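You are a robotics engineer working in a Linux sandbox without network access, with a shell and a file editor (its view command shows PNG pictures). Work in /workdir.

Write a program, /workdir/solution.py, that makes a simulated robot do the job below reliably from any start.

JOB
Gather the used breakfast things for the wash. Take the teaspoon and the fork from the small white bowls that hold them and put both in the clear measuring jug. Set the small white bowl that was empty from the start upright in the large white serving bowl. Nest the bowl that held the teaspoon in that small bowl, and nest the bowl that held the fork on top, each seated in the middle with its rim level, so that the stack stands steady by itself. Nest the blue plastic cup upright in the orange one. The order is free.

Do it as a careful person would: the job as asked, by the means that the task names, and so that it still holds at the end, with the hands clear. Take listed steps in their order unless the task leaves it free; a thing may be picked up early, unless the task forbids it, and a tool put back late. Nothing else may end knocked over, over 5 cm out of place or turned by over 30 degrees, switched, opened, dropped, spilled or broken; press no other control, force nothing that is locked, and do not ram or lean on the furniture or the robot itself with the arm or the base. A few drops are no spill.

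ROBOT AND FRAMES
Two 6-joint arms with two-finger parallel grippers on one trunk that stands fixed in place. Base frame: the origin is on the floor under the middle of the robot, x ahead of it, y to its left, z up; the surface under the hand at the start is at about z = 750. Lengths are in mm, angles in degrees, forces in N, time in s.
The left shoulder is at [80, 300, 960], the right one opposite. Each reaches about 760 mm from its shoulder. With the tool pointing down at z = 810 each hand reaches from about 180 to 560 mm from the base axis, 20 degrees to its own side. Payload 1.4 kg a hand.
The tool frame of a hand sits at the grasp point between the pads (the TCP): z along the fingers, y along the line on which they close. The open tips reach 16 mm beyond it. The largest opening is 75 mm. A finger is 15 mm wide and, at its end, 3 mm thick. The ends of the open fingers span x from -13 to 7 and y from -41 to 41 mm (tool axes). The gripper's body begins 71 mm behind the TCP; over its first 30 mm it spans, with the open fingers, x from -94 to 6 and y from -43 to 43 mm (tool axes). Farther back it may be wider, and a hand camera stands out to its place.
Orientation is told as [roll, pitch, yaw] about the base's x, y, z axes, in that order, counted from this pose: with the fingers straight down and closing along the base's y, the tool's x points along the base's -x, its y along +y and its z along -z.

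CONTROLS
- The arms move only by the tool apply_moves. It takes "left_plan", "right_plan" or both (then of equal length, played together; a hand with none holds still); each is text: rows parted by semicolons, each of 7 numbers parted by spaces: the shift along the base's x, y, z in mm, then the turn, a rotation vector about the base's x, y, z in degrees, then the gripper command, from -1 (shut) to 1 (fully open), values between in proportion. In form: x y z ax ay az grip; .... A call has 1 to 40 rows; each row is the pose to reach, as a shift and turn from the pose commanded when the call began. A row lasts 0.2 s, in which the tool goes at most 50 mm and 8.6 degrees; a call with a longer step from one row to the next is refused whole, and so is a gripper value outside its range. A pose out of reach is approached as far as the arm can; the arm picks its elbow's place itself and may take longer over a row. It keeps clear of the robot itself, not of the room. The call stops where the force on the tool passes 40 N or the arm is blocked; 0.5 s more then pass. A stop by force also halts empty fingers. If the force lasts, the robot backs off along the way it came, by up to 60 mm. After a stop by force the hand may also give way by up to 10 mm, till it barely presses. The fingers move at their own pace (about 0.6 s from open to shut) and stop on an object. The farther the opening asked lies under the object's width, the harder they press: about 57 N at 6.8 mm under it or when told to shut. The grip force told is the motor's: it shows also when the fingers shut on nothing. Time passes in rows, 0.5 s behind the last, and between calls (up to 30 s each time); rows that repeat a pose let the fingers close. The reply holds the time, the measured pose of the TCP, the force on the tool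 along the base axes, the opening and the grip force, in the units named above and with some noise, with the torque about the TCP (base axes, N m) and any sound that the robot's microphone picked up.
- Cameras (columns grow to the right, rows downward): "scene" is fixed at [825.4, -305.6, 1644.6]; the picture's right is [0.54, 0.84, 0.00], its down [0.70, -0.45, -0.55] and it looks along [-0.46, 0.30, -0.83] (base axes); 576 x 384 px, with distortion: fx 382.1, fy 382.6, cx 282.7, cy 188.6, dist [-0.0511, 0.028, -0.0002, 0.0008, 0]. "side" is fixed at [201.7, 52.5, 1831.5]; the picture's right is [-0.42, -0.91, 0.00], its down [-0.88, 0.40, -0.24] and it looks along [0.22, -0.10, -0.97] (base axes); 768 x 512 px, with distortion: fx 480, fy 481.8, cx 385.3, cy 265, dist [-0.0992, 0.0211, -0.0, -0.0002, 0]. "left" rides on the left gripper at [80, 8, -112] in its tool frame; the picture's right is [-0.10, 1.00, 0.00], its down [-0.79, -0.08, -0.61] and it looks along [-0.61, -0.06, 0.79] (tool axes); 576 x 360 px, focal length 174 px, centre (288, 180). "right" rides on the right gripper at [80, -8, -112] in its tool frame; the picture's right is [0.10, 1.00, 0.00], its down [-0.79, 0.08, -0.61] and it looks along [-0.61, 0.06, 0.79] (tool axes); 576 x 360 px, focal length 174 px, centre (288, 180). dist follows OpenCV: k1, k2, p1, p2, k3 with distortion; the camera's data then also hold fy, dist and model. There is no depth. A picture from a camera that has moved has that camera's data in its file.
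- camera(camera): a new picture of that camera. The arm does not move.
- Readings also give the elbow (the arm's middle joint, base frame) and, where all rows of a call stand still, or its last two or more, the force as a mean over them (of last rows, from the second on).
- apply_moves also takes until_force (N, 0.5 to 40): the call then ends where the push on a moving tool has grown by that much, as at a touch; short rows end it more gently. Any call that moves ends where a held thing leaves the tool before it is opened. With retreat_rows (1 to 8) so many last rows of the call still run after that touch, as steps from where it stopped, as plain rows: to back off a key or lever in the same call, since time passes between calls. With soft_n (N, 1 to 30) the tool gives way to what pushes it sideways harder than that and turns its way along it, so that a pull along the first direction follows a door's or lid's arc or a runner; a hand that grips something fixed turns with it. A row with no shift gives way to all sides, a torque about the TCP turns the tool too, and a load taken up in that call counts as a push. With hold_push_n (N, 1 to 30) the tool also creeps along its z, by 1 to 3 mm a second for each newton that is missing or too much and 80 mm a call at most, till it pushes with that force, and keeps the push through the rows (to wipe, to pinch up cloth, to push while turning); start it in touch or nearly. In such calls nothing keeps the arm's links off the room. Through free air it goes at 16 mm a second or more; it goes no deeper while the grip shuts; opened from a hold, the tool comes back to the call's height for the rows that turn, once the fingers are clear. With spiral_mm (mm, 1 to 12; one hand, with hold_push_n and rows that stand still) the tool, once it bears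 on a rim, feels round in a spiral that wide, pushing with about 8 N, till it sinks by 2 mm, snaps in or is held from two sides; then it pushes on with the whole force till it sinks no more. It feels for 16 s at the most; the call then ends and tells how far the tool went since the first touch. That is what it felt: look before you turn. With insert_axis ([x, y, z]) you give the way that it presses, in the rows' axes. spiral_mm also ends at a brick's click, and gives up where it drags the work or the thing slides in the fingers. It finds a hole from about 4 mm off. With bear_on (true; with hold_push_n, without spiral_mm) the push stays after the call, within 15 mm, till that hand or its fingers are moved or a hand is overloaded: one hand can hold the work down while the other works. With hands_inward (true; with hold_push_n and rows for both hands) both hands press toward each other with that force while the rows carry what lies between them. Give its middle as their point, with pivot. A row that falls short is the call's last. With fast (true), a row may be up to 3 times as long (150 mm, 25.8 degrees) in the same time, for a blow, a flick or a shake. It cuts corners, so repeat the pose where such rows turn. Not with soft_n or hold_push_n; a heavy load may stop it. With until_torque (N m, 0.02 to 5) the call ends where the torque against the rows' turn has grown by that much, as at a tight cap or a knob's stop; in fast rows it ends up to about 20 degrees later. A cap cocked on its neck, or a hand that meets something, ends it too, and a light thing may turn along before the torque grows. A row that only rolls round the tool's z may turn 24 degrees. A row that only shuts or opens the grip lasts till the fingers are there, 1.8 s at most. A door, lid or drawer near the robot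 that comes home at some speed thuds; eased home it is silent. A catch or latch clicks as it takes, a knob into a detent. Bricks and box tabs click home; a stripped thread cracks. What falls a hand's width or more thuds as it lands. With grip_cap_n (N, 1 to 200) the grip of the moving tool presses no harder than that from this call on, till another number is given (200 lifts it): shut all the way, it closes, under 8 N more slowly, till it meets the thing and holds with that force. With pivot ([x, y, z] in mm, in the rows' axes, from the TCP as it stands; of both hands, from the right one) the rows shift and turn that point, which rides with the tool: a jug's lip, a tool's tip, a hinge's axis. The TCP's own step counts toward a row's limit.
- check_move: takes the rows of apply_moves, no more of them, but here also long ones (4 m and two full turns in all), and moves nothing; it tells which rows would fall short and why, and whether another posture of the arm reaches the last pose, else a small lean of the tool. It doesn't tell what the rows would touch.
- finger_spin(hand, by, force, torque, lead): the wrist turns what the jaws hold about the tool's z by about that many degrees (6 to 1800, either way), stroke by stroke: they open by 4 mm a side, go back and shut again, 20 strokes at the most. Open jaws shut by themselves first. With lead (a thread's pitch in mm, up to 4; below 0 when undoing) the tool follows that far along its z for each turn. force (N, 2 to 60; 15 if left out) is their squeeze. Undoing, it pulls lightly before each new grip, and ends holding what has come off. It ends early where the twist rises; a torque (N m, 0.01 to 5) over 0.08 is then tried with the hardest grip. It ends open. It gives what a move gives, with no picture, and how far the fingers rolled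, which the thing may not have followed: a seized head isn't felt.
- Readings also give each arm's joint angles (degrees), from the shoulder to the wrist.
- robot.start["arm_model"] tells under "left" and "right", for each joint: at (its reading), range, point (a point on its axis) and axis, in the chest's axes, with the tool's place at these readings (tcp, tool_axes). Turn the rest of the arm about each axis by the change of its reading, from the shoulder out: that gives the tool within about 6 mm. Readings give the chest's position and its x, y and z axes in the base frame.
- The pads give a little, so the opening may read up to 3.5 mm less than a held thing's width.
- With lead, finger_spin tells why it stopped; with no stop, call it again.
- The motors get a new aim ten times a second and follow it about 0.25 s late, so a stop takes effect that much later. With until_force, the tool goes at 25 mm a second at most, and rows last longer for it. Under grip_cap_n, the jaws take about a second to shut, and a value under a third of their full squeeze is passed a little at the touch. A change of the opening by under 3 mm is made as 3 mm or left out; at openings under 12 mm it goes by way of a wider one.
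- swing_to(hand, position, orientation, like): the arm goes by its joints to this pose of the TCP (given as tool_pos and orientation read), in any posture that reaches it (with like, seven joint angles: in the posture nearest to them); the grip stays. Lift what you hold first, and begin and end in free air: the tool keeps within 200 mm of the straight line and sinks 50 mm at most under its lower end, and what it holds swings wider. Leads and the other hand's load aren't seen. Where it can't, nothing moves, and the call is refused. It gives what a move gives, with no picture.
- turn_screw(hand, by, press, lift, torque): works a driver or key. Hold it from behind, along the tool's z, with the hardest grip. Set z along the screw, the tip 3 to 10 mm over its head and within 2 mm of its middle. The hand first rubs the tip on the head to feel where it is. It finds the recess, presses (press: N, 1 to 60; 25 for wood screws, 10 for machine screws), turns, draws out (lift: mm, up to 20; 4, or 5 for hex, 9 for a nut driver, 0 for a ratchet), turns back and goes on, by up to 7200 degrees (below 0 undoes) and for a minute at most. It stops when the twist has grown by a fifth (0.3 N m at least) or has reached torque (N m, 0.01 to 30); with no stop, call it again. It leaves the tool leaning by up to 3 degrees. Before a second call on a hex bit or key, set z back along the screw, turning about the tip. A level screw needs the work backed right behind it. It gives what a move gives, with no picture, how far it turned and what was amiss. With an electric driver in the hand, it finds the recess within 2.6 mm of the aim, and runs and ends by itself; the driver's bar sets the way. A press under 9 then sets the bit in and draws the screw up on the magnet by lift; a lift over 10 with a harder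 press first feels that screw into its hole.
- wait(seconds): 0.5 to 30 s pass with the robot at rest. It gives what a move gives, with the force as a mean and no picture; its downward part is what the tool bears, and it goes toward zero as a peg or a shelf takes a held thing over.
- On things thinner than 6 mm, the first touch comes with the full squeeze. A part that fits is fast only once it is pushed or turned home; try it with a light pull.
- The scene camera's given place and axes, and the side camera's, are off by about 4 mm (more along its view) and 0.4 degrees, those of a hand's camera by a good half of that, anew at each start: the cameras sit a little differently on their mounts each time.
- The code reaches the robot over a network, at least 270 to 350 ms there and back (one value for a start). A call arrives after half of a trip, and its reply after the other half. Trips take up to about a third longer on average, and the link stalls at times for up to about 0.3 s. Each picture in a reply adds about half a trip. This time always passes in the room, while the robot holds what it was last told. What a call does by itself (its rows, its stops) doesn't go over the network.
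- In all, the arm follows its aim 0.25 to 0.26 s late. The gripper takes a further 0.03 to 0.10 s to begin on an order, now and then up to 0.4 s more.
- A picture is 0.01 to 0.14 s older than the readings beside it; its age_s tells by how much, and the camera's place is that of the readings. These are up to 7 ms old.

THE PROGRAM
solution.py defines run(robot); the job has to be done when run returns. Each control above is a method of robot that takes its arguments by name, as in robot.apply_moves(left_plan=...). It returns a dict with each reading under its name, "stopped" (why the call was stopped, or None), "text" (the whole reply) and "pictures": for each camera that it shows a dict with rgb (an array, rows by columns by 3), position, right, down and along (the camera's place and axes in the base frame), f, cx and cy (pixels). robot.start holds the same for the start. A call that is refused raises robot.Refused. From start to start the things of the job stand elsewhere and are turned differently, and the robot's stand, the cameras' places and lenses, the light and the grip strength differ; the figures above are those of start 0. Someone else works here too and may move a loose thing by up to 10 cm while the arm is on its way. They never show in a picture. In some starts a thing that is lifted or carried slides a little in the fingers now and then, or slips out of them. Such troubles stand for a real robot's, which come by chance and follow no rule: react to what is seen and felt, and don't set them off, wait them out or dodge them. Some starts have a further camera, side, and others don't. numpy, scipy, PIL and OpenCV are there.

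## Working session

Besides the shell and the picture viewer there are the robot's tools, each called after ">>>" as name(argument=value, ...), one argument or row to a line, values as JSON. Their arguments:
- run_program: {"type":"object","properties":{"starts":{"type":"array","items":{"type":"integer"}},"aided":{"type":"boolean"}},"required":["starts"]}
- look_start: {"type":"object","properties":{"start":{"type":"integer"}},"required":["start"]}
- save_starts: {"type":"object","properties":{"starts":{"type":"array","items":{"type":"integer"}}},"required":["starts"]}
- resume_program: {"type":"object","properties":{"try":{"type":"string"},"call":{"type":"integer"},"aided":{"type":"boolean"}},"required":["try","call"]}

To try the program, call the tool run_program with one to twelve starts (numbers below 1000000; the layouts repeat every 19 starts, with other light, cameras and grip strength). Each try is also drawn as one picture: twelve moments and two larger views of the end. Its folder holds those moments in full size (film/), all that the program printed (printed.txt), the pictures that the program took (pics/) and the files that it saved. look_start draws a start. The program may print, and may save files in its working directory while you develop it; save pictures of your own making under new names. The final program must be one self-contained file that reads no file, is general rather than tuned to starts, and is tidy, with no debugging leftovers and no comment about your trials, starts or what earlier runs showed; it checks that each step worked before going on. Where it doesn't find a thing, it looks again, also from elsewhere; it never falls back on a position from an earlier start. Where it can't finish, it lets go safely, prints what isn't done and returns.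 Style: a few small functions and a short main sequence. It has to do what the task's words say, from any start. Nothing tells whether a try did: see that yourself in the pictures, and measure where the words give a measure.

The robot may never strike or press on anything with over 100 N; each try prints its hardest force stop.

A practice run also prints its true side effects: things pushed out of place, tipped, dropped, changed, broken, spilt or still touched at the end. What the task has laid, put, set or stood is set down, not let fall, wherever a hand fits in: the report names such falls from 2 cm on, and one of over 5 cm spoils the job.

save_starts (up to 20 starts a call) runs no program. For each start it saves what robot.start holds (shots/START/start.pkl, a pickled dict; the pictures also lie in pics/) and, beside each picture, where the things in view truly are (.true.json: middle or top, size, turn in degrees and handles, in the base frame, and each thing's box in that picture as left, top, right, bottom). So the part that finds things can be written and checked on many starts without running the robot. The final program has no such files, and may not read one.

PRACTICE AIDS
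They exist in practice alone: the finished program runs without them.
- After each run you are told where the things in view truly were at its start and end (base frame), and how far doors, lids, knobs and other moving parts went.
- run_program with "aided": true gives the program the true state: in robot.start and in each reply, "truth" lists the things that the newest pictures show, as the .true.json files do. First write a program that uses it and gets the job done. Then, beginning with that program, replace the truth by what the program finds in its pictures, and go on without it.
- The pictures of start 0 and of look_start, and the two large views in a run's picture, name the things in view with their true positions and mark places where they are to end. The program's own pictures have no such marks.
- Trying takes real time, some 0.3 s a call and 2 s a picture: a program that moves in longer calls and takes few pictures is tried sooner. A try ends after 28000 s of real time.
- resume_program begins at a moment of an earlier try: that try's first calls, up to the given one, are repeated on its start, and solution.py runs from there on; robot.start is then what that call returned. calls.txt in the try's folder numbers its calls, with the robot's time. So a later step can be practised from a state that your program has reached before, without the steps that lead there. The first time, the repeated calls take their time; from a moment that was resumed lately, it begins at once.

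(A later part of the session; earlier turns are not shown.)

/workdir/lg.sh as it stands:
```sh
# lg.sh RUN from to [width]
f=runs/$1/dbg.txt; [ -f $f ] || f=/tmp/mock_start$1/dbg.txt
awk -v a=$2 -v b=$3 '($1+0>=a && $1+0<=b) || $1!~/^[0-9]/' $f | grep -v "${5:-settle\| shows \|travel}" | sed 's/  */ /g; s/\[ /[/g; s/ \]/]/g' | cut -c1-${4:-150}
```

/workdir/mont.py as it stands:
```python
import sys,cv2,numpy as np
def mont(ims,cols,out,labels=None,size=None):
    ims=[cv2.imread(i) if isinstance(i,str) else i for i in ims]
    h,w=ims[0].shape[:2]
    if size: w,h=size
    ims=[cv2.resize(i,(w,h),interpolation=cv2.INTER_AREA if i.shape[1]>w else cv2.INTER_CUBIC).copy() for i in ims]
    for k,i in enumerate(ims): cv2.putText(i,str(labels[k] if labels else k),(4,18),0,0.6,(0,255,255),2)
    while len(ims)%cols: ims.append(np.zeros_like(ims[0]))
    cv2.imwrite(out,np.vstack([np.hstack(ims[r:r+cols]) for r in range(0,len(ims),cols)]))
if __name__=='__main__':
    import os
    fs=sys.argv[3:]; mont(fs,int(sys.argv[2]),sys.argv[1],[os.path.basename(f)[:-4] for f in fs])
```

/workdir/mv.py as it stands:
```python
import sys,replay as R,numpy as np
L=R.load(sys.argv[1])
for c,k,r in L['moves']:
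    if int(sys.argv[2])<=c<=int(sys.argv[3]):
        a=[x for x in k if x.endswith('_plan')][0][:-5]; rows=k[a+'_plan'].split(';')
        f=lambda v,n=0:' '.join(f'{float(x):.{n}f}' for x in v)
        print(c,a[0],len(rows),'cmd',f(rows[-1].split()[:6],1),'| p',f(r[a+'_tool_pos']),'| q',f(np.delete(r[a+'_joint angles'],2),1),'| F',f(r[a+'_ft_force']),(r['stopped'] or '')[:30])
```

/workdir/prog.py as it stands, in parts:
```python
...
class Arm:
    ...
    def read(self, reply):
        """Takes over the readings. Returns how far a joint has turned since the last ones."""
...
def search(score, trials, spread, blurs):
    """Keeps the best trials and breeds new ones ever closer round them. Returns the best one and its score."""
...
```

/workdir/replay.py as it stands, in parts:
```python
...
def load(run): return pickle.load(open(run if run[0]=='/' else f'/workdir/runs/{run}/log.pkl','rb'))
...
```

>>> run_program(
  starts=[18,23,20,36,33,31,24],
  aided=true,
)

```text
start 18: the program ran to its end; ended at 741 s after 497 calls; force stops 0; side effects: none; picture: runs/025_start18/film.png
truly, at the start (base frame, mm): teaspoon middle [430.0, 79.0, 814.0], turned -90.0 degrees; measuring jug middle [610.0, 5.0, 822.0], turned -90.0 degrees; fork middle [450.0, -130.0, 828.0], turned -90.0 degrees; cereal bowl middle [430.0, 290.0, 784.0], turned -90.0 degrees; serving bowl middle [650.0, 300.0, 800.0], turned -90.0 degrees; cereal bowl middle [430.0, 80.0, 784.0], turned -90.0 degrees; cereal bowl top [430.0, 290.0, 758.0], turned -90.0 degrees; cereal bowl middle [450.0, -130.0, 784.0], turned -90.0 degrees; bowl top [430.0, 80.0, 758.0], turned -90.0 degrees; plastic cup middle [609.0, -140.0, 800.0], turned -81.0 degrees; plastic beaker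 top [671.0, -248.0, 754.0], turned -106.0 degrees; plastic cup middle [671.0, -248.0, 800.0], turned -106.0 degrees; tumbler middle [660.0, -425.0, 796.0], turned -90.0 degrees; tumbler middle [672.0, -518.0, 796.0], turned -90.0 degrees; microfibre cloth middle [765.0, 114.0, 768.0], its own corners [[656.0, 146.0, 755.0], [765.0, 110.0, 753.0], [813.0, 73.0, 753.0], [767.0, 110.0, 791.0]], 31% lying open
truly, at the end (base frame, mm): teaspoon middle [608.0, 15.0, 806.0], turned 123.0 degrees; measuring jug middle [610.0, 5.0, 822.0], turned -90.0 degrees; fork middle [623.0, 20.0, 836.0], turned -155.0 degrees; cereal bowl middle [652.0, 298.0, 792.0], turned -7.0 degrees; serving bowl middle [650.0, 300.0, 800.0], turned -90.0 degrees; cereal bowl middle [656.0, 299.0, 817.0], turned 13.0 degrees; cereal bowl top [652.0, 298.0, 766.0], turned -7.0 degrees; cereal bowl middle [659.0, 300.0, 841.0], turned -37.0 degrees; bowl top [656.0, 299.0, 791.0], turned 13.0 degrees; plastic cup middle [674.0, -245.0, 844.0], turned -137.0 degrees; plastic beaker top [674.0, -245.0, 754.0], turned -109.0 degrees
calls 497 BAD 0 stops 0 | 201  empty bowl is not where it was

start 23: the program ran to its end; ended at 621 s after 410 calls; force stops 0; side effects: none; picture: runs/025_start23/film.png
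truly, at the start (base frame, mm): teaspoon middle [380.0, 29.0, 814.0], turned -90.0 degrees; measuring jug middle [560.0, -45.0, 822.0], turned -90.0 degrees; fork middle [400.0, -180.0, 828.0], turned -90.0 degrees; cereal bowl middle [380.0, 240.0, 784.0], turned -90.0 degrees; serving bowl middle [600.0, 250.0, 800.0], turned -90.0 degrees; cereal bowl middle [380.0, 30.0, 784.0], turned -90.0 degrees; cereal bowl top [380.0, 240.0, 758.0], turned -90.0 degrees; cereal bowl middle [400.0, -180.0, 784.0], turned -90.0 degrees; bowl top [380.0, 30.0, 758.0], turned -90.0 degrees; plastic cup middle [567.0, -257.0, 800.0], turned 34.0 degrees; plastic beaker top [670.0, -180.0, 754.0], turned -90.0 degrees; tumbler middle [610.0, -475.0, 796.0], turned -90.0 degrees; plastic cup middle [670.0, -180.0, 800.0], turned -90.0 degrees; tumbler middle [622.0, -568.0, 796.0], turned -90.0 degrees; microfibre cloth middle [715.0, 64.0, 768.0], its own corners [[606.0, 96.0, 755.0], [715.0, 60.0, 753.0], [763.0, 23.0, 753.0], [717.0, 60.0, 791.0]], 31% lying open
truly, at the end (base frame, mm): teaspoon middle [559.0, -35.0, 806.0], turned 118.0 degrees; measuring jug middle [560.0, -45.0, 822.0], turned -90.0 degrees; fork middle [573.0, -30.0, 836.0], turned -156.0 degrees; cereal bowl middle [601.0, 251.0, 792.0], turned -79.0 degrees; serving bowl middle [600.0, 250.0, 800.0], turned -90.0 degrees; cereal bowl middle [602.0, 250.0, 817.0], turned -41.0 degrees; cereal bowl top [601.0, 251.0, 766.0], turned -79.0 degrees; cereal bowl middle [604.0, 249.0, 841.0], turned -69.0 degrees; bowl top [602.0, 250.0, 791.0], turned -41.0 degrees; plastic cup middle [673.0, -178.0, 846.0], turned 23.0 degrees; plastic beaker top [673.0, -178.0, 754.0], turned -89.0 degrees; tumbler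 middle [610.0, -475.0, 796.0], turned -90.0 degrees
calls 410 BAD 0 stops 0 |

start 20: the program ran to its end; ended at 625 s after 418 calls; force stops 0; side effects: none; picture: runs/025_start20/film.png
truly, at the start (base frame, mm): teaspoon middle [480.0, 29.0, 814.0], turned -90.0 degrees; measuring jug middle [681.0, -96.0, 822.0], turned -8.0 degrees; fork middle [500.0, -180.0, 828.0], turned -90.0 degrees; cereal bowl middle [480.0, 240.0, 784.0], turned -90.0 degrees; serving bowl middle [700.0, 250.0, 800.0], turned -90.0 degrees; cereal bowl middle [480.0, 30.0, 784.0], turned -90.0 degrees; cereal bowl top [480.0, 240.0, 758.0], turned -90.0 degrees; cereal bowl middle [500.0, -180.0, 784.0], turned -90.0 degrees; bowl top [480.0, 30.0, 758.0], turned -90.0 degrees; plastic cup middle [737.0, -335.0, 800.0], turned 75.0 degrees; plastic beaker top [709.0, -233.0, 754.0], turned 94.0 degrees; plastic cup middle [709.0, -233.0, 800.0], turned 94.0 degrees; tumbler middle [710.0, -475.0, 796.0], turned -90.0 degrees; tumbler middle [722.0, -568.0, 796.0], turned -90.0 degrees
truly, at the end (base frame, mm): teaspoon middle [664.0, -102.0, 806.0], turned 138.0 degrees; measuring jug middle [681.0, -96.0, 822.0], turned -8.0 degrees; fork middle [680.0, -93.0, 836.0], turned -157.0 degrees; cereal bowl middle [704.0, 248.0, 792.0], turned 7.0 degrees; serving bowl middle [700.0, 250.0, 800.0], turned -90.0 degrees; cereal bowl middle [706.0, 248.0, 817.0], turned -106.0 degrees; cereal bowl top [704.0, 248.0, 766.0], turned 7.0 degrees; cereal bowl middle [707.0, 248.0, 841.0], turned -21.0 degrees; bowl top [706.0, 248.0, 791.0], turned -106.0 degrees; plastic cup middle [712.0, -232.0, 844.0], turned 92.0 degrees; plastic beaker top [713.0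, -233.0, 754.0], turned 95.0 degrees
calls 418 BAD 5 stops 0 |

start 36: the program ran to its end; ended at 1438 s after 750 calls; force stops 0; side effects: none; picture: runs/025_start36/film.png
truly, at the start (base frame, mm): teaspoon middle [430.0, -21.0, 814.0], turned -90.0 degrees; measuring jug middle [644.0, -113.0, 822.0], turned -10.0 degrees; fork middle [450.0, -230.0, 828.0], turned -90.0 degrees; cereal bowl middle [430.0, 190.0, 784.0], turned -90.0 degrees; serving bowl middle [650.0, 200.0, 800.0], turned -90.0 degrees; cereal bowl middle [430.0, -20.0, 784.0], turned -90.0 degrees; cereal bowl top [430.0, 190.0, 758.0], turned -90.0 degrees; cereal bowl middle [450.0, -230.0, 784.0], turned -90.0 degrees; bowl top [430.0, -20.0, 758.0], turned -90.0 degrees; plastic cup middle [620.0, -382.0, 800.0], turned 42.0 degrees; plastic beaker top [713.0, -256.0, 754.0], turned 170.0 degrees; plastic cup middle [713.0, -256.0, 800.0], turned 170.0 degrees; tumbler middle [660.0, -525.0, 796.0], turned -90.0 degrees; tumbler middle [672.0, -618.0, 796.0], turned -90.0 degrees
truly, at the end (base frame, mm): teaspoon middle [627.0, -119.0, 806.0], turned 138.0 degrees; measuring jug middle [645.0, -113.0, 822.0], turned -10.0 degrees; fork middle [644.0, -114.0, 836.0], turned -163.0 degrees; cereal bowl middle [654.0, 208.0, 792.0], turned -90.0 degrees; serving bowl middle [650.0, 200.0, 800.0], turned -90.0 degrees; cereal bowl middle [648.0, 211.0, 821.0], turned -41.0 degrees; cereal bowl top [654.0, 208.0, 766.0], turned -90.0 degrees; cereal bowl middle [450.0, -230.0, 784.0], turned -90.0 degrees; bowl top [646.0, 213.0, 795.0], turned -41.0 degrees; plastic cup middle [718.0, -257.0, 844.0], turned -12.0 degrees; plastic beaker top [718.0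, -257.0, 754.0], turned 169.0 degrees
Not done: the teaspoon's bowl into the empty bowl.
Not done: the fork's bowl into the teaspoon's bowl.
calls 750 BAD 3 stops 1 | 199  empty bowl is not where it was 299  teaspoon's bowl is not in the fingers 329  teaspoon's bowl is not to be seen 359  teaspoon's bowl is not to be seen 389  teaspoon's bowl is not to be seen 419  teaspoon's bowl is not to be seen 449  teaspoon's bowl is n

start 33: the program ran to its end; ended at 707 s after 480 calls; force stops 0; side effects: none; picture: runs/025_start33/film.png
truly, at the start (base frame, mm): teaspoon middle [430.0, -21.0, 814.0], turned -90.0 degrees; measuring jug middle [605.0, -87.0, 822.0], turned -88.0 degrees; fork middle [450.0, -230.0, 828.0], turned -90.0 degrees; cereal bowl middle [430.0, 190.0, 784.0], turned -90.0 degrees; serving bowl middle [650.0, 200.0, 800.0], turned -90.0 degrees; cereal bowl middle [430.0, -20.0, 784.0], turned -90.0 degrees; cereal bowl top [430.0, 190.0, 758.0], turned -90.0 degrees; cereal bowl middle [450.0, -230.0, 784.0], turned -90.0 degrees; bowl top [430.0, -20.0, 758.0], turned -90.0 degrees; plastic cup middle [622.0, -251.0, 800.0], turned 93.0 degrees; plastic cup middle [719.0, -242.0, 800.0], turned -180.0 degrees; tumbler middle [660.0, -525.0, 796.0], turned -90.0 degrees; tumbler middle [672.0, -618.0, 796.0], turned -90.0 degrees
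truly, at the end (base frame, mm): teaspoon middle [604.0, -87.0, 806.0], turned 159.0 degrees; measuring jug middle [606.0, -87.0, 822.0], turned -88.0 degrees; fork middle [613.0, -62.0, 836.0], turned -151.0 degrees; cereal bowl middle [652.0, 200.0, 792.0], turned -81.0 degrees; serving bowl middle [650.0, 200.0, 800.0], turned -90.0 degrees; cereal bowl middle [656.0, 200.0, 817.0], turned -61.0 degrees; cereal bowl top [652.0, 200.0, 766.0], turned -81.0 degrees; cereal bowl middle [656.0, 200.0, 841.0], turned -49.0 degrees; bowl top [656.0, 200.0, 791.0], turned -61.0 degrees; plastic cup middle [728.0, -241.0, 846.0], turned 39.0 degrees; plastic beaker top [728.0, -241.0, 754.0], turned -180.0 degrees
calls 480 BAD 0 stops 0 | 273  teaspoon's bowl is not where it was

start 31: the program ran to its end; ended at 668 s after 428 calls; force stops 0; side effects: none; picture: runs/025_start31/film.png
truly, at the start (base frame, mm): teaspoon middle [430.0, -21.0, 814.0], turned -90.0 degrees; measuring jug middle [642.0, -111.0, 822.0], turned 171.0 degrees; fork middle [450.0, -230.0, 828.0], turned -90.0 degrees; cereal bowl middle [430.0, 190.0, 784.0], turned -90.0 degrees; serving bowl middle [650.0, 200.0, 800.0], turned -90.0 degrees; cereal bowl middle [430.0, -20.0, 784.0], turned -90.0 degrees; cereal bowl top [430.0, 190.0, 758.0], turned -90.0 degrees; cereal bowl middle [450.0, -230.0, 784.0], turned -90.0 degrees; bowl top [430.0, -20.0, 758.0], turned -90.0 degrees; plastic cup middle [583.0, -243.0, 800.0], turned -15.0 degrees; plastic beaker top [711.0, -272.0, 754.0], turned 96.0 degrees; plastic cup middle [711.0, -272.0, 800.0], turned 96.0 degrees; tumbler middle [660.0, -525.0, 796.0], turned -90.0 degrees; tumbler middle [672.0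, -618.0, 796.0], turned -90.0 degrees
truly, at the end (base frame, mm): teaspoon middle [654.0, -119.0, 806.0], turned 148.0 degrees; measuring jug middle [642.0, -109.0, 822.0], turned 173.0 degrees; fork middle [670.0, -111.0, 836.0], turned -155.0 degrees; cereal bowl middle [652.0, 203.0, 792.0], turned 4.0 degrees; serving bowl middle [650.0, 200.0, 800.0], turned -90.0 degrees; cereal bowl middle [653.0, 205.0, 817.0], turned 1.0 degrees; cereal bowl top [652.0, 203.0, 766.0], turned 4.0 degrees; cereal bowl middle [655.0, 202.0, 841.0], turned -47.0 degrees; bowl top [653.0, 205.0, 791.0], turned 1.0 degrees; plastic cup middle [716.0, -276.0, 846.0], turned -16.0 degrees; plastic beaker top [716.0, -276.0, 754.0], turned 97.0 degrees
calls 428 BAD 0 stops 0 | 244  teaspoon's bowl is not where it was

start 24: the program ran to its end; ended at 720 s after 464 calls; force stops 0; side effects: none; picture: runs/025_start24/film.png
truly, at the start (base frame, mm): teaspoon middle [430.0, 79.0, 814.0], turned -90.0 degrees; measuring jug middle [642.0, -40.0, 822.0], turned -2.0 degrees; fork middle [450.0, -130.0, 828.0], turned -90.0 degrees; cereal bowl middle [430.0, 290.0, 784.0], turned -90.0 degrees; serving bowl middle [650.0, 300.0, 800.0], turned -90.0 degrees; cereal bowl middle [430.0, 80.0, 784.0], turned -90.0 degrees; cereal bowl top [430.0, 290.0, 758.0], turned -90.0 degrees; cereal bowl middle [450.0, -130.0, 784.0], turned -90.0 degrees; bowl top [430.0, 80.0, 758.0], turned -90.0 degrees; plastic cup middle [581.0, -238.0, 800.0], turned -179.0 degrees; plastic beaker top [706.0, -166.0, 754.0], turned 70.0 degrees; tumbler middle [660.0, -425.0, 796.0], turned -90.0 degrees; plastic cup middle [706.0, -166.0, 800.0], turned 70.0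 degrees; tumbler middle [672.0, -518.0, 796.0], turned -90.0 degrees; microfibre cloth middle [765.0, 114.0, 768.0], its own corners [[656.0, 146.0, 755.0], [765.0, 110.0, 753.0], [813.0, 73.0, 753.0], [767.0, 110.0, 791.0]], 31% lying open
truly, at the end (base frame, mm): teaspoon middle [623.0, -49.0, 806.0], turned 143.0 degrees; measuring jug middle [641.0, -40.0, 822.0], turned -2.0 degrees; fork middle [637.0, -35.0, 836.0], turned -151.0 degrees; cereal bowl middle [653.0, 300.0, 792.0], turned -92.0 degrees; serving bowl middle [650.0, 300.0, 800.0], turned -90.0 degrees; cereal bowl middle [653.0, 299.0, 817.0], turned -64.0 degrees; cereal bowl middle [654.0, 299.0, 841.0], turned -49.0 degrees; bowl top [653.0, 299.0, 791.0], turned -64.0 degrees; plastic cup middle [709.0, -166.0, 845.0], turned 112.0 degrees; plastic beaker top [709.0, -166.0, 754.0], turned 70.0 degrees
calls 464 BAD 1 stops 0 |
```

```bash
cd /workdir; ./lg.sh 025_start36 268 332 190 "settle\|travel\|closely\|moving" | cut -c1-190; python3 mv.py 025_start36 286 301 | cut -c1-190
```

```text
268 look le [570.7 212. 911.4] d [0. 0.3 -0.1] o 15.0 0.84 sc 0.86 si 0.86
268 end [2.5 0.1 -24.7] [-0. 0.9]
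274 look sc 0.86 si 0.87 le 0.79 ri 0.84
274 shows serving bowl 0.8316889 3.634961 0.95
274 shows teaspoon's bowl 0.88128334 4.0 0.94
274 shows fork's bowl 0.8968191 3.9237304 0.92
274 shows blue cup 0.6944646 3.875 0.92
274 shows orange cup 0.6259789 3.8297362 0.74
274 shows jug 0.5057287 3.6634278 0.51
274 state empty bowl [2.8 -0.2 -24.4] [0. 0.9]
274 STEP teaspoon's bowl
278 look sc 0.86 si 0.87 le 0.80 ri 0.83
278 shows serving bowl 0.8293782 3.6348388 0.95
278 shows teaspoon's bowl 0.8925904 4.0 0.95
278 shows fork's bowl 0.89765567 3.9227538 0.92
278 shows blue cup 0.6995416 3.875 0.92
278 shows orange cup 0.6277506 3.8290038 0.73
278 shows jug 0.5007717 3.6734862 0.51
278 state teaspoon's bowl [-221.5 -220.4 -7.8] [-0.3 0.2]
278 grip left 11.5 [75.9 -0.8 -1.9] -16.7
281 look le [366.8 56.4 885.2] d [-1.3 2.9 -0.1] o 36.0 0.89
281 shows teaspoon's bowl 0.8957957 0.95 0.94
283 to 45 [0.2 0.7 -0.4]
284 look le [376.5 45.8 858.] d [-0.1 0.3 0.6] o 36.0 0.91
284 shows teaspoon's bowl 0.8349965 0.9 0.93
286 to 18 [0.1 0.1 -0.6]
287 look le [381.7 39.1 831.7] d [0.3 0.2 0.2] o 36.0 0.91
287 shows teaspoon's bowl 0.67641324 0.9 0.95
289 to 0 [-0.5 1.5 0.1]
290 look le [384. 36.2 814.7] d [-0. -0.1 -0.4] o 36.0 0.91
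290 shows teaspoon's bowl 0.5961978 0.8765869 0.88
290 at [-0.5 1.4 -0.2]
294 T cerea[414,-6,793] y-92 t19 z727
296 look le [380.5 39.9 857.9] d [0.3 0.5 0.2] o 4.2 0.92 h0.19 sc 0.85 h0.34 si 0.86 h0.21
298 seat 16 10.3
299 STOP stopped in row 14 (left hand): the held thing left the tool; the commanded pose is now the measured one
299 TROUBLE the teaspoon's bowl is not in the fingers
302 T cerea[654,208,792] y-90 t0 z758 cerea[648,211,821] y-41 t5 z779
305 look sc 0.72 si 0.72 le 0.67 ri 0.80
305 shows serving bowl 0.8277673 3.660962 0.94
305 found teaspoon's bowl 0.24 [750. 352. 817.] [669.1 194.9 962.4]
308 look ri [463.4 -300.1 952.1] d [0.7 1.7 3.2] o 19.9 0.76
308 found teaspoon's bowl 0.26 [762. 340. 817.] [669.1 194.9 962.4]
311 look ri [441.3 -9.6 953.] d [-0.2 -3.1 -1.6] o 19.9 0.65
311 found teaspoon's bowl 0.26 [770. 336. 817.] [669.1 194.9 962.4]
316 look le [463.4 300.6 944.3] d [1.7 1.9 -2.4] o 19.9 0.57
316 found teaspoon's bowl 0.25 [770. 332. 817.] [669.1 194.9 962.4]
321 look ri [588.6 -299.3 958.5] d [0.2 1.7 1.1] o 19.9 0.74
321 found teaspoon's bowl 0.27 [770. 332. 817.] [669.1 194.9 962.4]
324 look ri [569.4 -42.8 944.7] d [-0.5 -4.2 -3.1] o 19.9 0.65
324 found teaspoon's bowl 0.30 [770. 332. 817.] [669.1 194.9 962.4]
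329 look le [585.8 301.4 957.1] d [-1.1 1.3 0.6] o 19.9 0.54
329 shows fork's bowl 0.86745524 4.0 0.93
329 shows blue cup 0.6853914 3.8756347 0.90
329 shows orange cup 0.6265402 3.8245118 0.71
329 shows jug 0.5215003 3.6661377 0.52
329 TROUBLE the teaspoon's bowl is not to be seen
286 l 1 cmd 0.0 0.0 0.0 0.0 0.0 0.0 | p 376 45 837 | q 39.2 22.0 113.5 28.3 76.1 -96.0 | F -1 1 2 
288 l 2 cmd 3.7 -2.2 -17.1 0.6 -0.3 0.8 | p 379 43 820 | q 39.4 24.9 113.6 25.7 76.3 -95.9 | F -3 3 1 
289 l 1 cmd 0.0 0.0 0.0 0.0 0.0 0.0 | p 379 42 820 | q 39.4 24.9 113.6 25.7 76.3 -95.9 | F -0 0 1 
291 l 2 cmd 0.0 0.0 0.0 0.0 0.0 0.0 | p 380 41 820 | q 39.5 25.0 113.6 25.2 76.4 -95.9 | F -1 2 2 
292 l 5 cmd 4.2 -3.5 60.7 -1.2 -1.5 -0.0 | p 375 46 863 | q 39.5 20.0 109.1 36.2 76.5 -95.7 | F -1 2 -5 
293 l 1 cmd 0.0 0.0 0.0 0.0 0.0 0.0 | p 375 46 864 | q 39.5 20.0 109.1 36.3 76.5 -95.7 | F 0 -0 -4 
297 l 4 cmd -1.8 1.5 40.2 0.1 0.1 0.0 | p 368 51 896 | q 39.5 17.3 104.2 46.0 76.5 -95.5 | F -1 1 -6 
298 l 1 cmd 0.0 0.0 0.0 0.0 0.0 0.0 | p 369 51 896 | q 39.5 17.3 104.2 46.0 76.5 -95.5 | F 0 0 -6 
299 l 14 cmd 212.6 185.1 45.5 -2.7 -1.3 30.2 | p 589 225 967 | q 7.8 43.2 50.4 67.2 74.5 -96.8 | F 2 -1 0 stopped in row 14 (left hand):
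300 l 17 cmd -312.0 132.3 106.4 -27.6 13.2 79.4 | p 279 359 1072 | q -24.0 -19.1 100.3 77.2 68.3 -40.6 | F -0 -1 -2 
301 l 1 cmd 0.0 0.0 0.0 0.0 0.0 0.0 | p 279 359 1072 | q -24.0 -19.1 100.3 77.2 68.3 -40.6 | F 1 -1 -0 
```

```bash
cd /workdir; OMP_NUM_THREADS=1 python3 replay.py 025_start36 viz/a.png 2 297:left 297:scene 308:scene 308:left
```

```text
(no output)
```

View /workdir/viz/a.png

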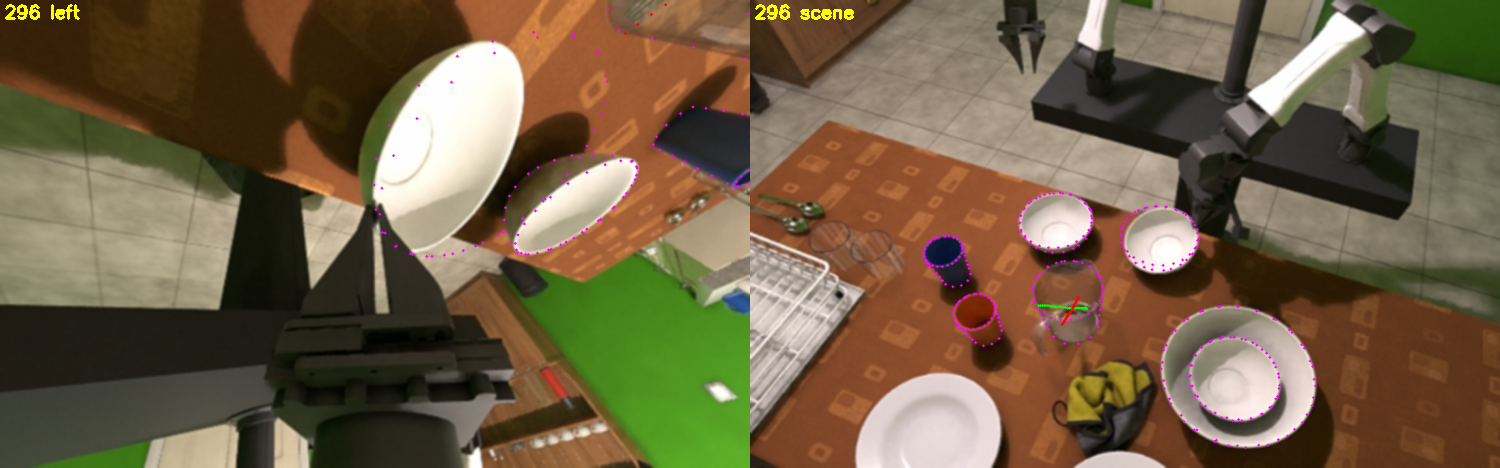

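```bash
cd /workdir; cat > an33.py <<'E'
import sys,glob,os,pickle,re,numpy as np
for d in sorted(sum((glob.glob(f'runs/{r}_start*') for r in sys.argv[1:]),[])):
    txt=open(d+'/dbg.txt').read().split('\n'); L=pickle.load(open(d+'/log.pkl','rb')); out=[]
    for i,l in enumerate(txt):
        w=l.split()
        if len(w)>1 and w[1]=='at':
            c=int(w[0]); m=[x for x in L['moves'] if x[0]>c][:3]; a=[x for x in m[0][1] if x.endswith('_plan')][0][:-5]
            nxt=' '.join(txt[i+1:i+4]); t=re.search(r'(cerea|plast)\[[^\]]*\] y\S+ t(\d+)',nxt); h=re.findall(r' h([\d.]+)',nxt)[:2]
            out.append(f"F{m[0][2][a+'_grasp_force']:.0f} o{m[0][2][a+'_opening']:.1f}>{m[2][2][a+'_opening']:.1f}"+(f" t{t.group(2)} h{h[0][1:]}" if t and h else ''))
    print(os.path.basename(d)[4:],' | '.join(out))
E
python3 an33.py 025 023; cat slide.py | head -30
```

```text
start11 F50 o9.0>9.0 | F50 o8.0>8.0 | F50 o3.8>3.8 t4 h.91 | F50 o4.4>4.2 t5 h.88 | F50 o4.4>4.4 t5 h.94 | F50 o4.8>4.8 t1 h.85
start12 F55 o8.4>8.4 | F55 o1.5>1.5 | F55 o3.0>3.0 t2 h.84 | F55 o4.4>4.4 t4 h.96 | F55 o4.6>4.6 t4 h.97 | F55 o5.1>5.1 t1 h.92
start13 F59 o8.4>8.4 | F59 o7.7>7.7 | F59 o3.8>3.8 t4 h.89 | F59 o3.8>3.8 t4 h.99 | F59 o3.5>3.5 t4 h.89 | F59 o1.8>1.8 t1 h.75
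start14 F52 o8.9>8.9 | F40 o0.0>20.0 | F40 o0.0>20.0 | F52 o7.8>7.8 | F52 o3.0>3.0 t4 h.86 | F51 o4.1>4.1 t4 h.91 | F52 o4.1>4.1 t5 h.92 | F52 o5.2>5.2 t1 h.89
start15 F50 o8.4>8.4 | F50 o7.8>7.8 | F50 o3.2>3.2 t2 h.89 | F50 o3.6>3.6 t4 h.91 | F50 o3.2>3.2 t5 h.97 | F50 o5.0>5.0 t1 h.87
start16 F56 o9.2>9.2 | F56 o2.5>2.5 | F56 o3.9>3.9 t2 h.77 | F56 o4.1>4.1 t4 h.90 | F56 o4.4>4.4 t4 h.94 | F56 o5.3>5.3 t4 h.71
start17 F55 o9.2>9.1 | F41 o0.0>20.0
start18 F51 o9.2>9.2 | F51 o7.8>7.8 | F51 o3.5>3.5 t2 h.89 | F51 o3.8>3.8 t3 h.90 | F51 o4.3>4.3 t5 h.96 | F51 o4.1>4.1 t3 h.73
start20 F55 o9.1>9.1 | F55 o1.5>1.5 | F54 o3.6>3.6 t4 h.52 | F56 o9.8>9.8 t5 h.70 | F55 o3.6>3.6 t6 h.90 | F55 o4.1>4.1 t0 h.83
start23 F52 o8.8>8.8 | F52 o7.8>7.8 | F52 o4.2>4.2 t2 h.93 | F52 o3.0>3.0 t3 h.88 | F52 o4.2>4.2 t5 h.99 | F52 o4.5>4.5 t0 h.89
start24 F55 o8.5>8.8 | F55 o2.4>2.4 | F55 o4.1>4.1 t4 h.86 | F55 o4.6>3.8 t4 h.95 | F54 o3.6>3.6 t5 h.96 | F55 o5.9>5.9 t1 h.80
start31 F55 o9.0>9.0 | F55 o8.1>8.1 | F55 o4.2>4.2 t2 h.87 | F56 o4.5>4.5 t3 h.91 | F55 o4.5>4.2 t5 h.92 | F55 o6.3>6.3 t0 h.92
start33 F52 o8.8>8.8 | F52 o2.4>2.4 | F52 o3.1>3.1 t4 h.80 | F52 o3.4>3.4 t4 h.90 | F52 o4.4>4.4 t5 h.92 | F52 o5.1>5.1 t1 h.74
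start36 F55 o8.8>8.8 | F55 o8.0>8.0 | F55 o4.5>4.5 t3 h.84 | F55 o4.5>4.2 t19 h.19 | F55 o4.9>4.9 t4 h.96
import sys,glob,replay as R,prog as P,numpy as np
from held import state,NAME
for d in sorted(sum([glob.glob(f'runs/{r}*') for r in sys.argv[1:]],[])):
    L=R.load(d[5:]); out={}
    for it in L['items']:
        if all(t[1] is None for t in it['after']['things']): continue
        w=state(L,it); tr=[t for v in it['views'] for t in v['truth']]
        t=next(t for t in w.vessels+w.cutlery if t.arm)
        sv=[x for x in tr if x['name']=='serving bowl']
        if not sv: continue
        off=np.array(sv[0]['centre'])-w.serving.centre+[0,0,49.5]
        c=t.centre+t.axes@(t.middle if t in w.cutlery else -t.height/2*P.UP)+off
        cand=[x for x in tr if x['name']==NAME.get(t.name,t.name)]
        if not cand: continue
        x=min(cand,key=lambda x:P.length(x['centre']-c)); p,ax=t.arm.pose()
        out.setdefault((w.vessels+w.cutlery).index(t),[]).append(ax.T@(x['centre']-off-p))
    found=[l.split(' found ')[1][:6] for l in open(d+'/dbg.txt') if ' found ' in l and int(l.split()[0])>45]
    print(d[9:],' '.join(f"{P.length(np.array(v[:-1])-v[0]).max():.0f}" for v in out.values() if len(v)>1),found[:3],end=' | ')
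```

```bash
cd /workdir; python3 - <<'E'
import glob,re,numpy as np
rows=[]
for d in sorted(glob.glob('runs/02[235]_start*')):
    for l in open(d+'/dbg.txt'):
        h=[float(x) for x in re.findall(r' h([\d.]+)',l)]
        if ' look ' in l and h: rows.append((np.mean(h),d[5:],l.split()[0],h))
rows.sort(); print(len(rows),np.percentile([r[0] for r in rows],[1,5,25,50]))
for r in rows[:22]: print(f'{r[0]:.2f}',*r[1:])
E
./lg.sh 025_start20 170 300 150 "settle\|travel\|closely\|moving\|shows" | cut -c1-150 | sed 's/ d \[[^]]*\]//' | head -70
```

```text
485 [0.60626667 0.695      0.79       0.85333333]
0.25 025_start36 296 [0.19, 0.34, 0.21]
0.52 025_start20 199 [0.52, 0.52]
0.59 025_start20 206 [0.88, 0.5, 0.38]
0.59 025_start24 433 [0.75, 0.82, 0.19]
0.59 023_start11 203 [0.62, 0.59, 0.55]
0.61 025_start24 443 [0.68, 0.75, 0.4]
0.63 022_start6 457 [0.77, 0.63, 0.5]
0.65 025_start24 438 [0.74, 0.93, 0.27]
0.65 025_start36 527 [0.4, 0.87, 0.67]
0.65 023_start16 352 [0.45, 0.85]
0.66 023_start11 207 [0.74, 0.57]
0.66 023_start16 340 [0.43, 0.88]
0.66 022_start6 462 [0.89, 0.6, 0.5]
0.66 025_start24 448 [0.63, 0.76, 0.6]
0.67 025_start18 470 [0.86, 0.65, 0.5]
0.67 022_start9 225 [0.85, 0.46, 0.87, 0.5]
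0.67 023_start16 348 [0.41, 0.93]
0.67 023_start16 336 [0.83, 0.37, 0.82]
0.67 025_start18 475 [0.86, 0.66, 0.5]
0.68 022_start8 401 [0.84, 0.51]
0.68 023_start11 387 [0.78, 0.58]
0.69 022_start6 467 [0.91, 0.65, 0.5]
171 look sc 0.81 le 0.88 ri 0.86
174 look ri [590.1 -95.6 949.2] o 19.5 0.81
177 look ri [607.1 -140.6 954.6] o 19.5 0.91
177 in jug teaspoon 0.33 [691.9 -122.7 836.2]
177 state teaspoon [24.6 -29.1 -58.7] [-42. 12.3]
177 STEP empty bowl
182 look sc 0.82 le 0.88 ri 0.87
182 state empty bowl [-218.4 -9.8 -32.] [-0.1 -0.]
182 grip left -7.5 [75.3 1.6 -3.7] -14.7
185 look le [545.3 315.8 885.9] o 36.0 0.74
187 to 45 [-1.9 1.1 -3.1]
188 look le [536.1 309.5 852.7] o 36.0 0.81
190 to 18 [-0.3 -0.1 2.6]
191 look le [532.2 301.7 833.4] o 36.0 0.80
193 to 0 [1.9 -0.4 0.5]
194 look le [530.7 296.8 814.5] o 36.0 0.82
194 at [2.4 -0.4 1.2]
198 T cerea[485,242,817] y-83 t4 z777
199 look le [529.8 300.7 847.9] o 3.6 0.73 h0.52 sc 0.81 h0.52
201 seat 14 -3.4
204 T cerea[677,245,894] y6 t6 z852
206 look sc 0.79 h0.88 le BAD 0.30 h0.50 ri 0.81 h0.38
209 T cerea[693,245,886] y6 t3 z847
210 look le BAD [639. 294.4 920.2] o 3.6 0.26 h0.48 sc 0.80 h0.91
210 off 103.0 [-3.3 -1.6 -4.7] [1.5 0.3]
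213 T cerea[698,247,891] y6 t1 z855
214 look le BAD [643.1 296.4 925.2] o 3.6 0.21 h0.49 sc 0.79 h0.94
214 off 103.0 [0.9 -0.2 0.2] [0.3 -0.3]
217 T cerea[699,248,866] y7 t1 z830
218 look le BAD [641.9 297.1 898.1] o 3.6 0.25 h0.56 sc 0.81 h0.87
218 off 76.0 [-0.5 0.2 -0.3] [-0.3 0.3]
221 T cerea[697,248,799] y6 t1 z763
222 look le [640.2 293.7 829.6] o 3.6 0.76 h0.56 sc 0.80 h0.94
222 off 12 [-1.3 -0.7 -3.8] [1.1 0.1]
225 T cerea[702,248,793] y7 t1 z757
226 look le [643.8 293.3 820.5] o 3.6 0.76 h0.60 sc 0.80 h0.95
226 off -2 [2.9 -0.7 1.9] [-0.3 0.7]
234 T cerea[704,248,792] y7 t0 z758
235 look le [634.5 298.3 907.5] o 14.6 0.88 sc 0.82
235 end [4.4 -1.4 -24.5] [-0.1 0.8]
240 look sc 0.84 le 0.83 ri 0.78
240 state empty bowl [4.5 -1.6 -24.4] [-0.2 0.5]
240 STEP teaspoon's bowl
243 look sc 0.85 le 0.84 ri 0.79
243 state teaspoon's bowl [-225.7 -216.5 -7.7] [-0.1 0.2]
243 grip left -9.7 [75.3 1.6 -3.7] -14.7
246 look le [397.2 92.8 885.6] o 35.6 0.75
248 to 45 [2.3 -1.8 1.7]
249 look le [412.5 83.7 857.5] o 35.6 0.79
251 to 18 [-0.1 1.3 -1.7]
252 look le [417.3 83.8 828.7] o 35.6 0.79
254 to 0 [1.2 -1. 2.8]
255 look le [423.3 78.8 816.] o 35.6 0.75
257 to 0 [-0.6 -1.7 -1.2]
258 look le [420.6 76.3 811.4] o 35.6 0.71
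258 at [-0.2 -1.6 -1.7]
262 T cerea[467,41,824] y-98 t5 z782
263 look le [406.6 85.3 846.4] o 9.8 0.70 h0.70 sc 0.83 h0.83
265 seat 13 -35.0
268 T cerea[700,254,901] y-106 t2 z864
270 look sc 0.79 h0.90 le 0.92 h0.82 ri 0.80 h0.91
273 T cerea[705,249,870] y-105 t0 z836
274 look le [649.3 298.2 895.8] o 9.8 0.72 h0.85 sc 0.79 h0.80
274 off 54.0 [0.1 0.9 -1.3] [-0.7 -0.]
277 T cerea[699,248,836] y-106 t2 z799
278 look le [645.8 297.9 863.5] o 9.8 0.89 h0.81 sc 0.78 h0.89
278 off 27.0 [-3. 0.4 -6.9] [1.1 -0.2]
281 T cerea[704,247,832] y-105 t1 z796
282 look le [649.4 297.2 858.] o 9.8 0.86 h0.85 sc 0.77 h0.96
282 off 12 [-0.1 -0.7 2.4] [-0.2 0.3]
```

```bash
cd /workdir; OMP_NUM_THREADS=1 python3 replay.py 025_start20 viz/a.png 2 199:left 210:left 258:left 263:left; python3 mv.py 025_start20 254 262 | cut -c1-150
```

```text
254 l 1 cmd 0.0 0.0 0.0 0.0 0.0 0.0 | p 425 74 820 | q 37.9 27.6 112.2 20.4 120.2 89.3 | F -2 3 1 
256 l 1 cmd -8.6 1.4 -8.1 0.4 1.6 -1.2 | p 422 71 816 | q 38.4 28.0 112.7 19.7 120.1 89.0 | F 1 -2 1 
257 l 1 cmd 0.0 0.0 0.0 0.0 0.0 0.0 | p 422 71 815 | q 38.4 28.0 112.7 19.7 120.1 89.0 | F -1 1 1 
259 l 2 cmd 0.0 0.0 0.0 0.0 0.0 0.0 | p 415 75 810 | q 38.3 28.1 113.4 20.2 119.5 88.3 | F -1 0 1 
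260 l 5 cmd 4.7 -3.7 62.1 -1.3 -1.6 -0.0 | p 408 79 850 | q 38.3 23.0 109.6 31.2 119.3 88.0 | F 2 -1 -5 
261 l 1 cmd 0.0 0.0 0.0 0.0 0.0 0.0 | p 408 79 850 | q 38.3 23.0 109.6 31.2 119.3 88.0 | F 1 -2 -5 
```

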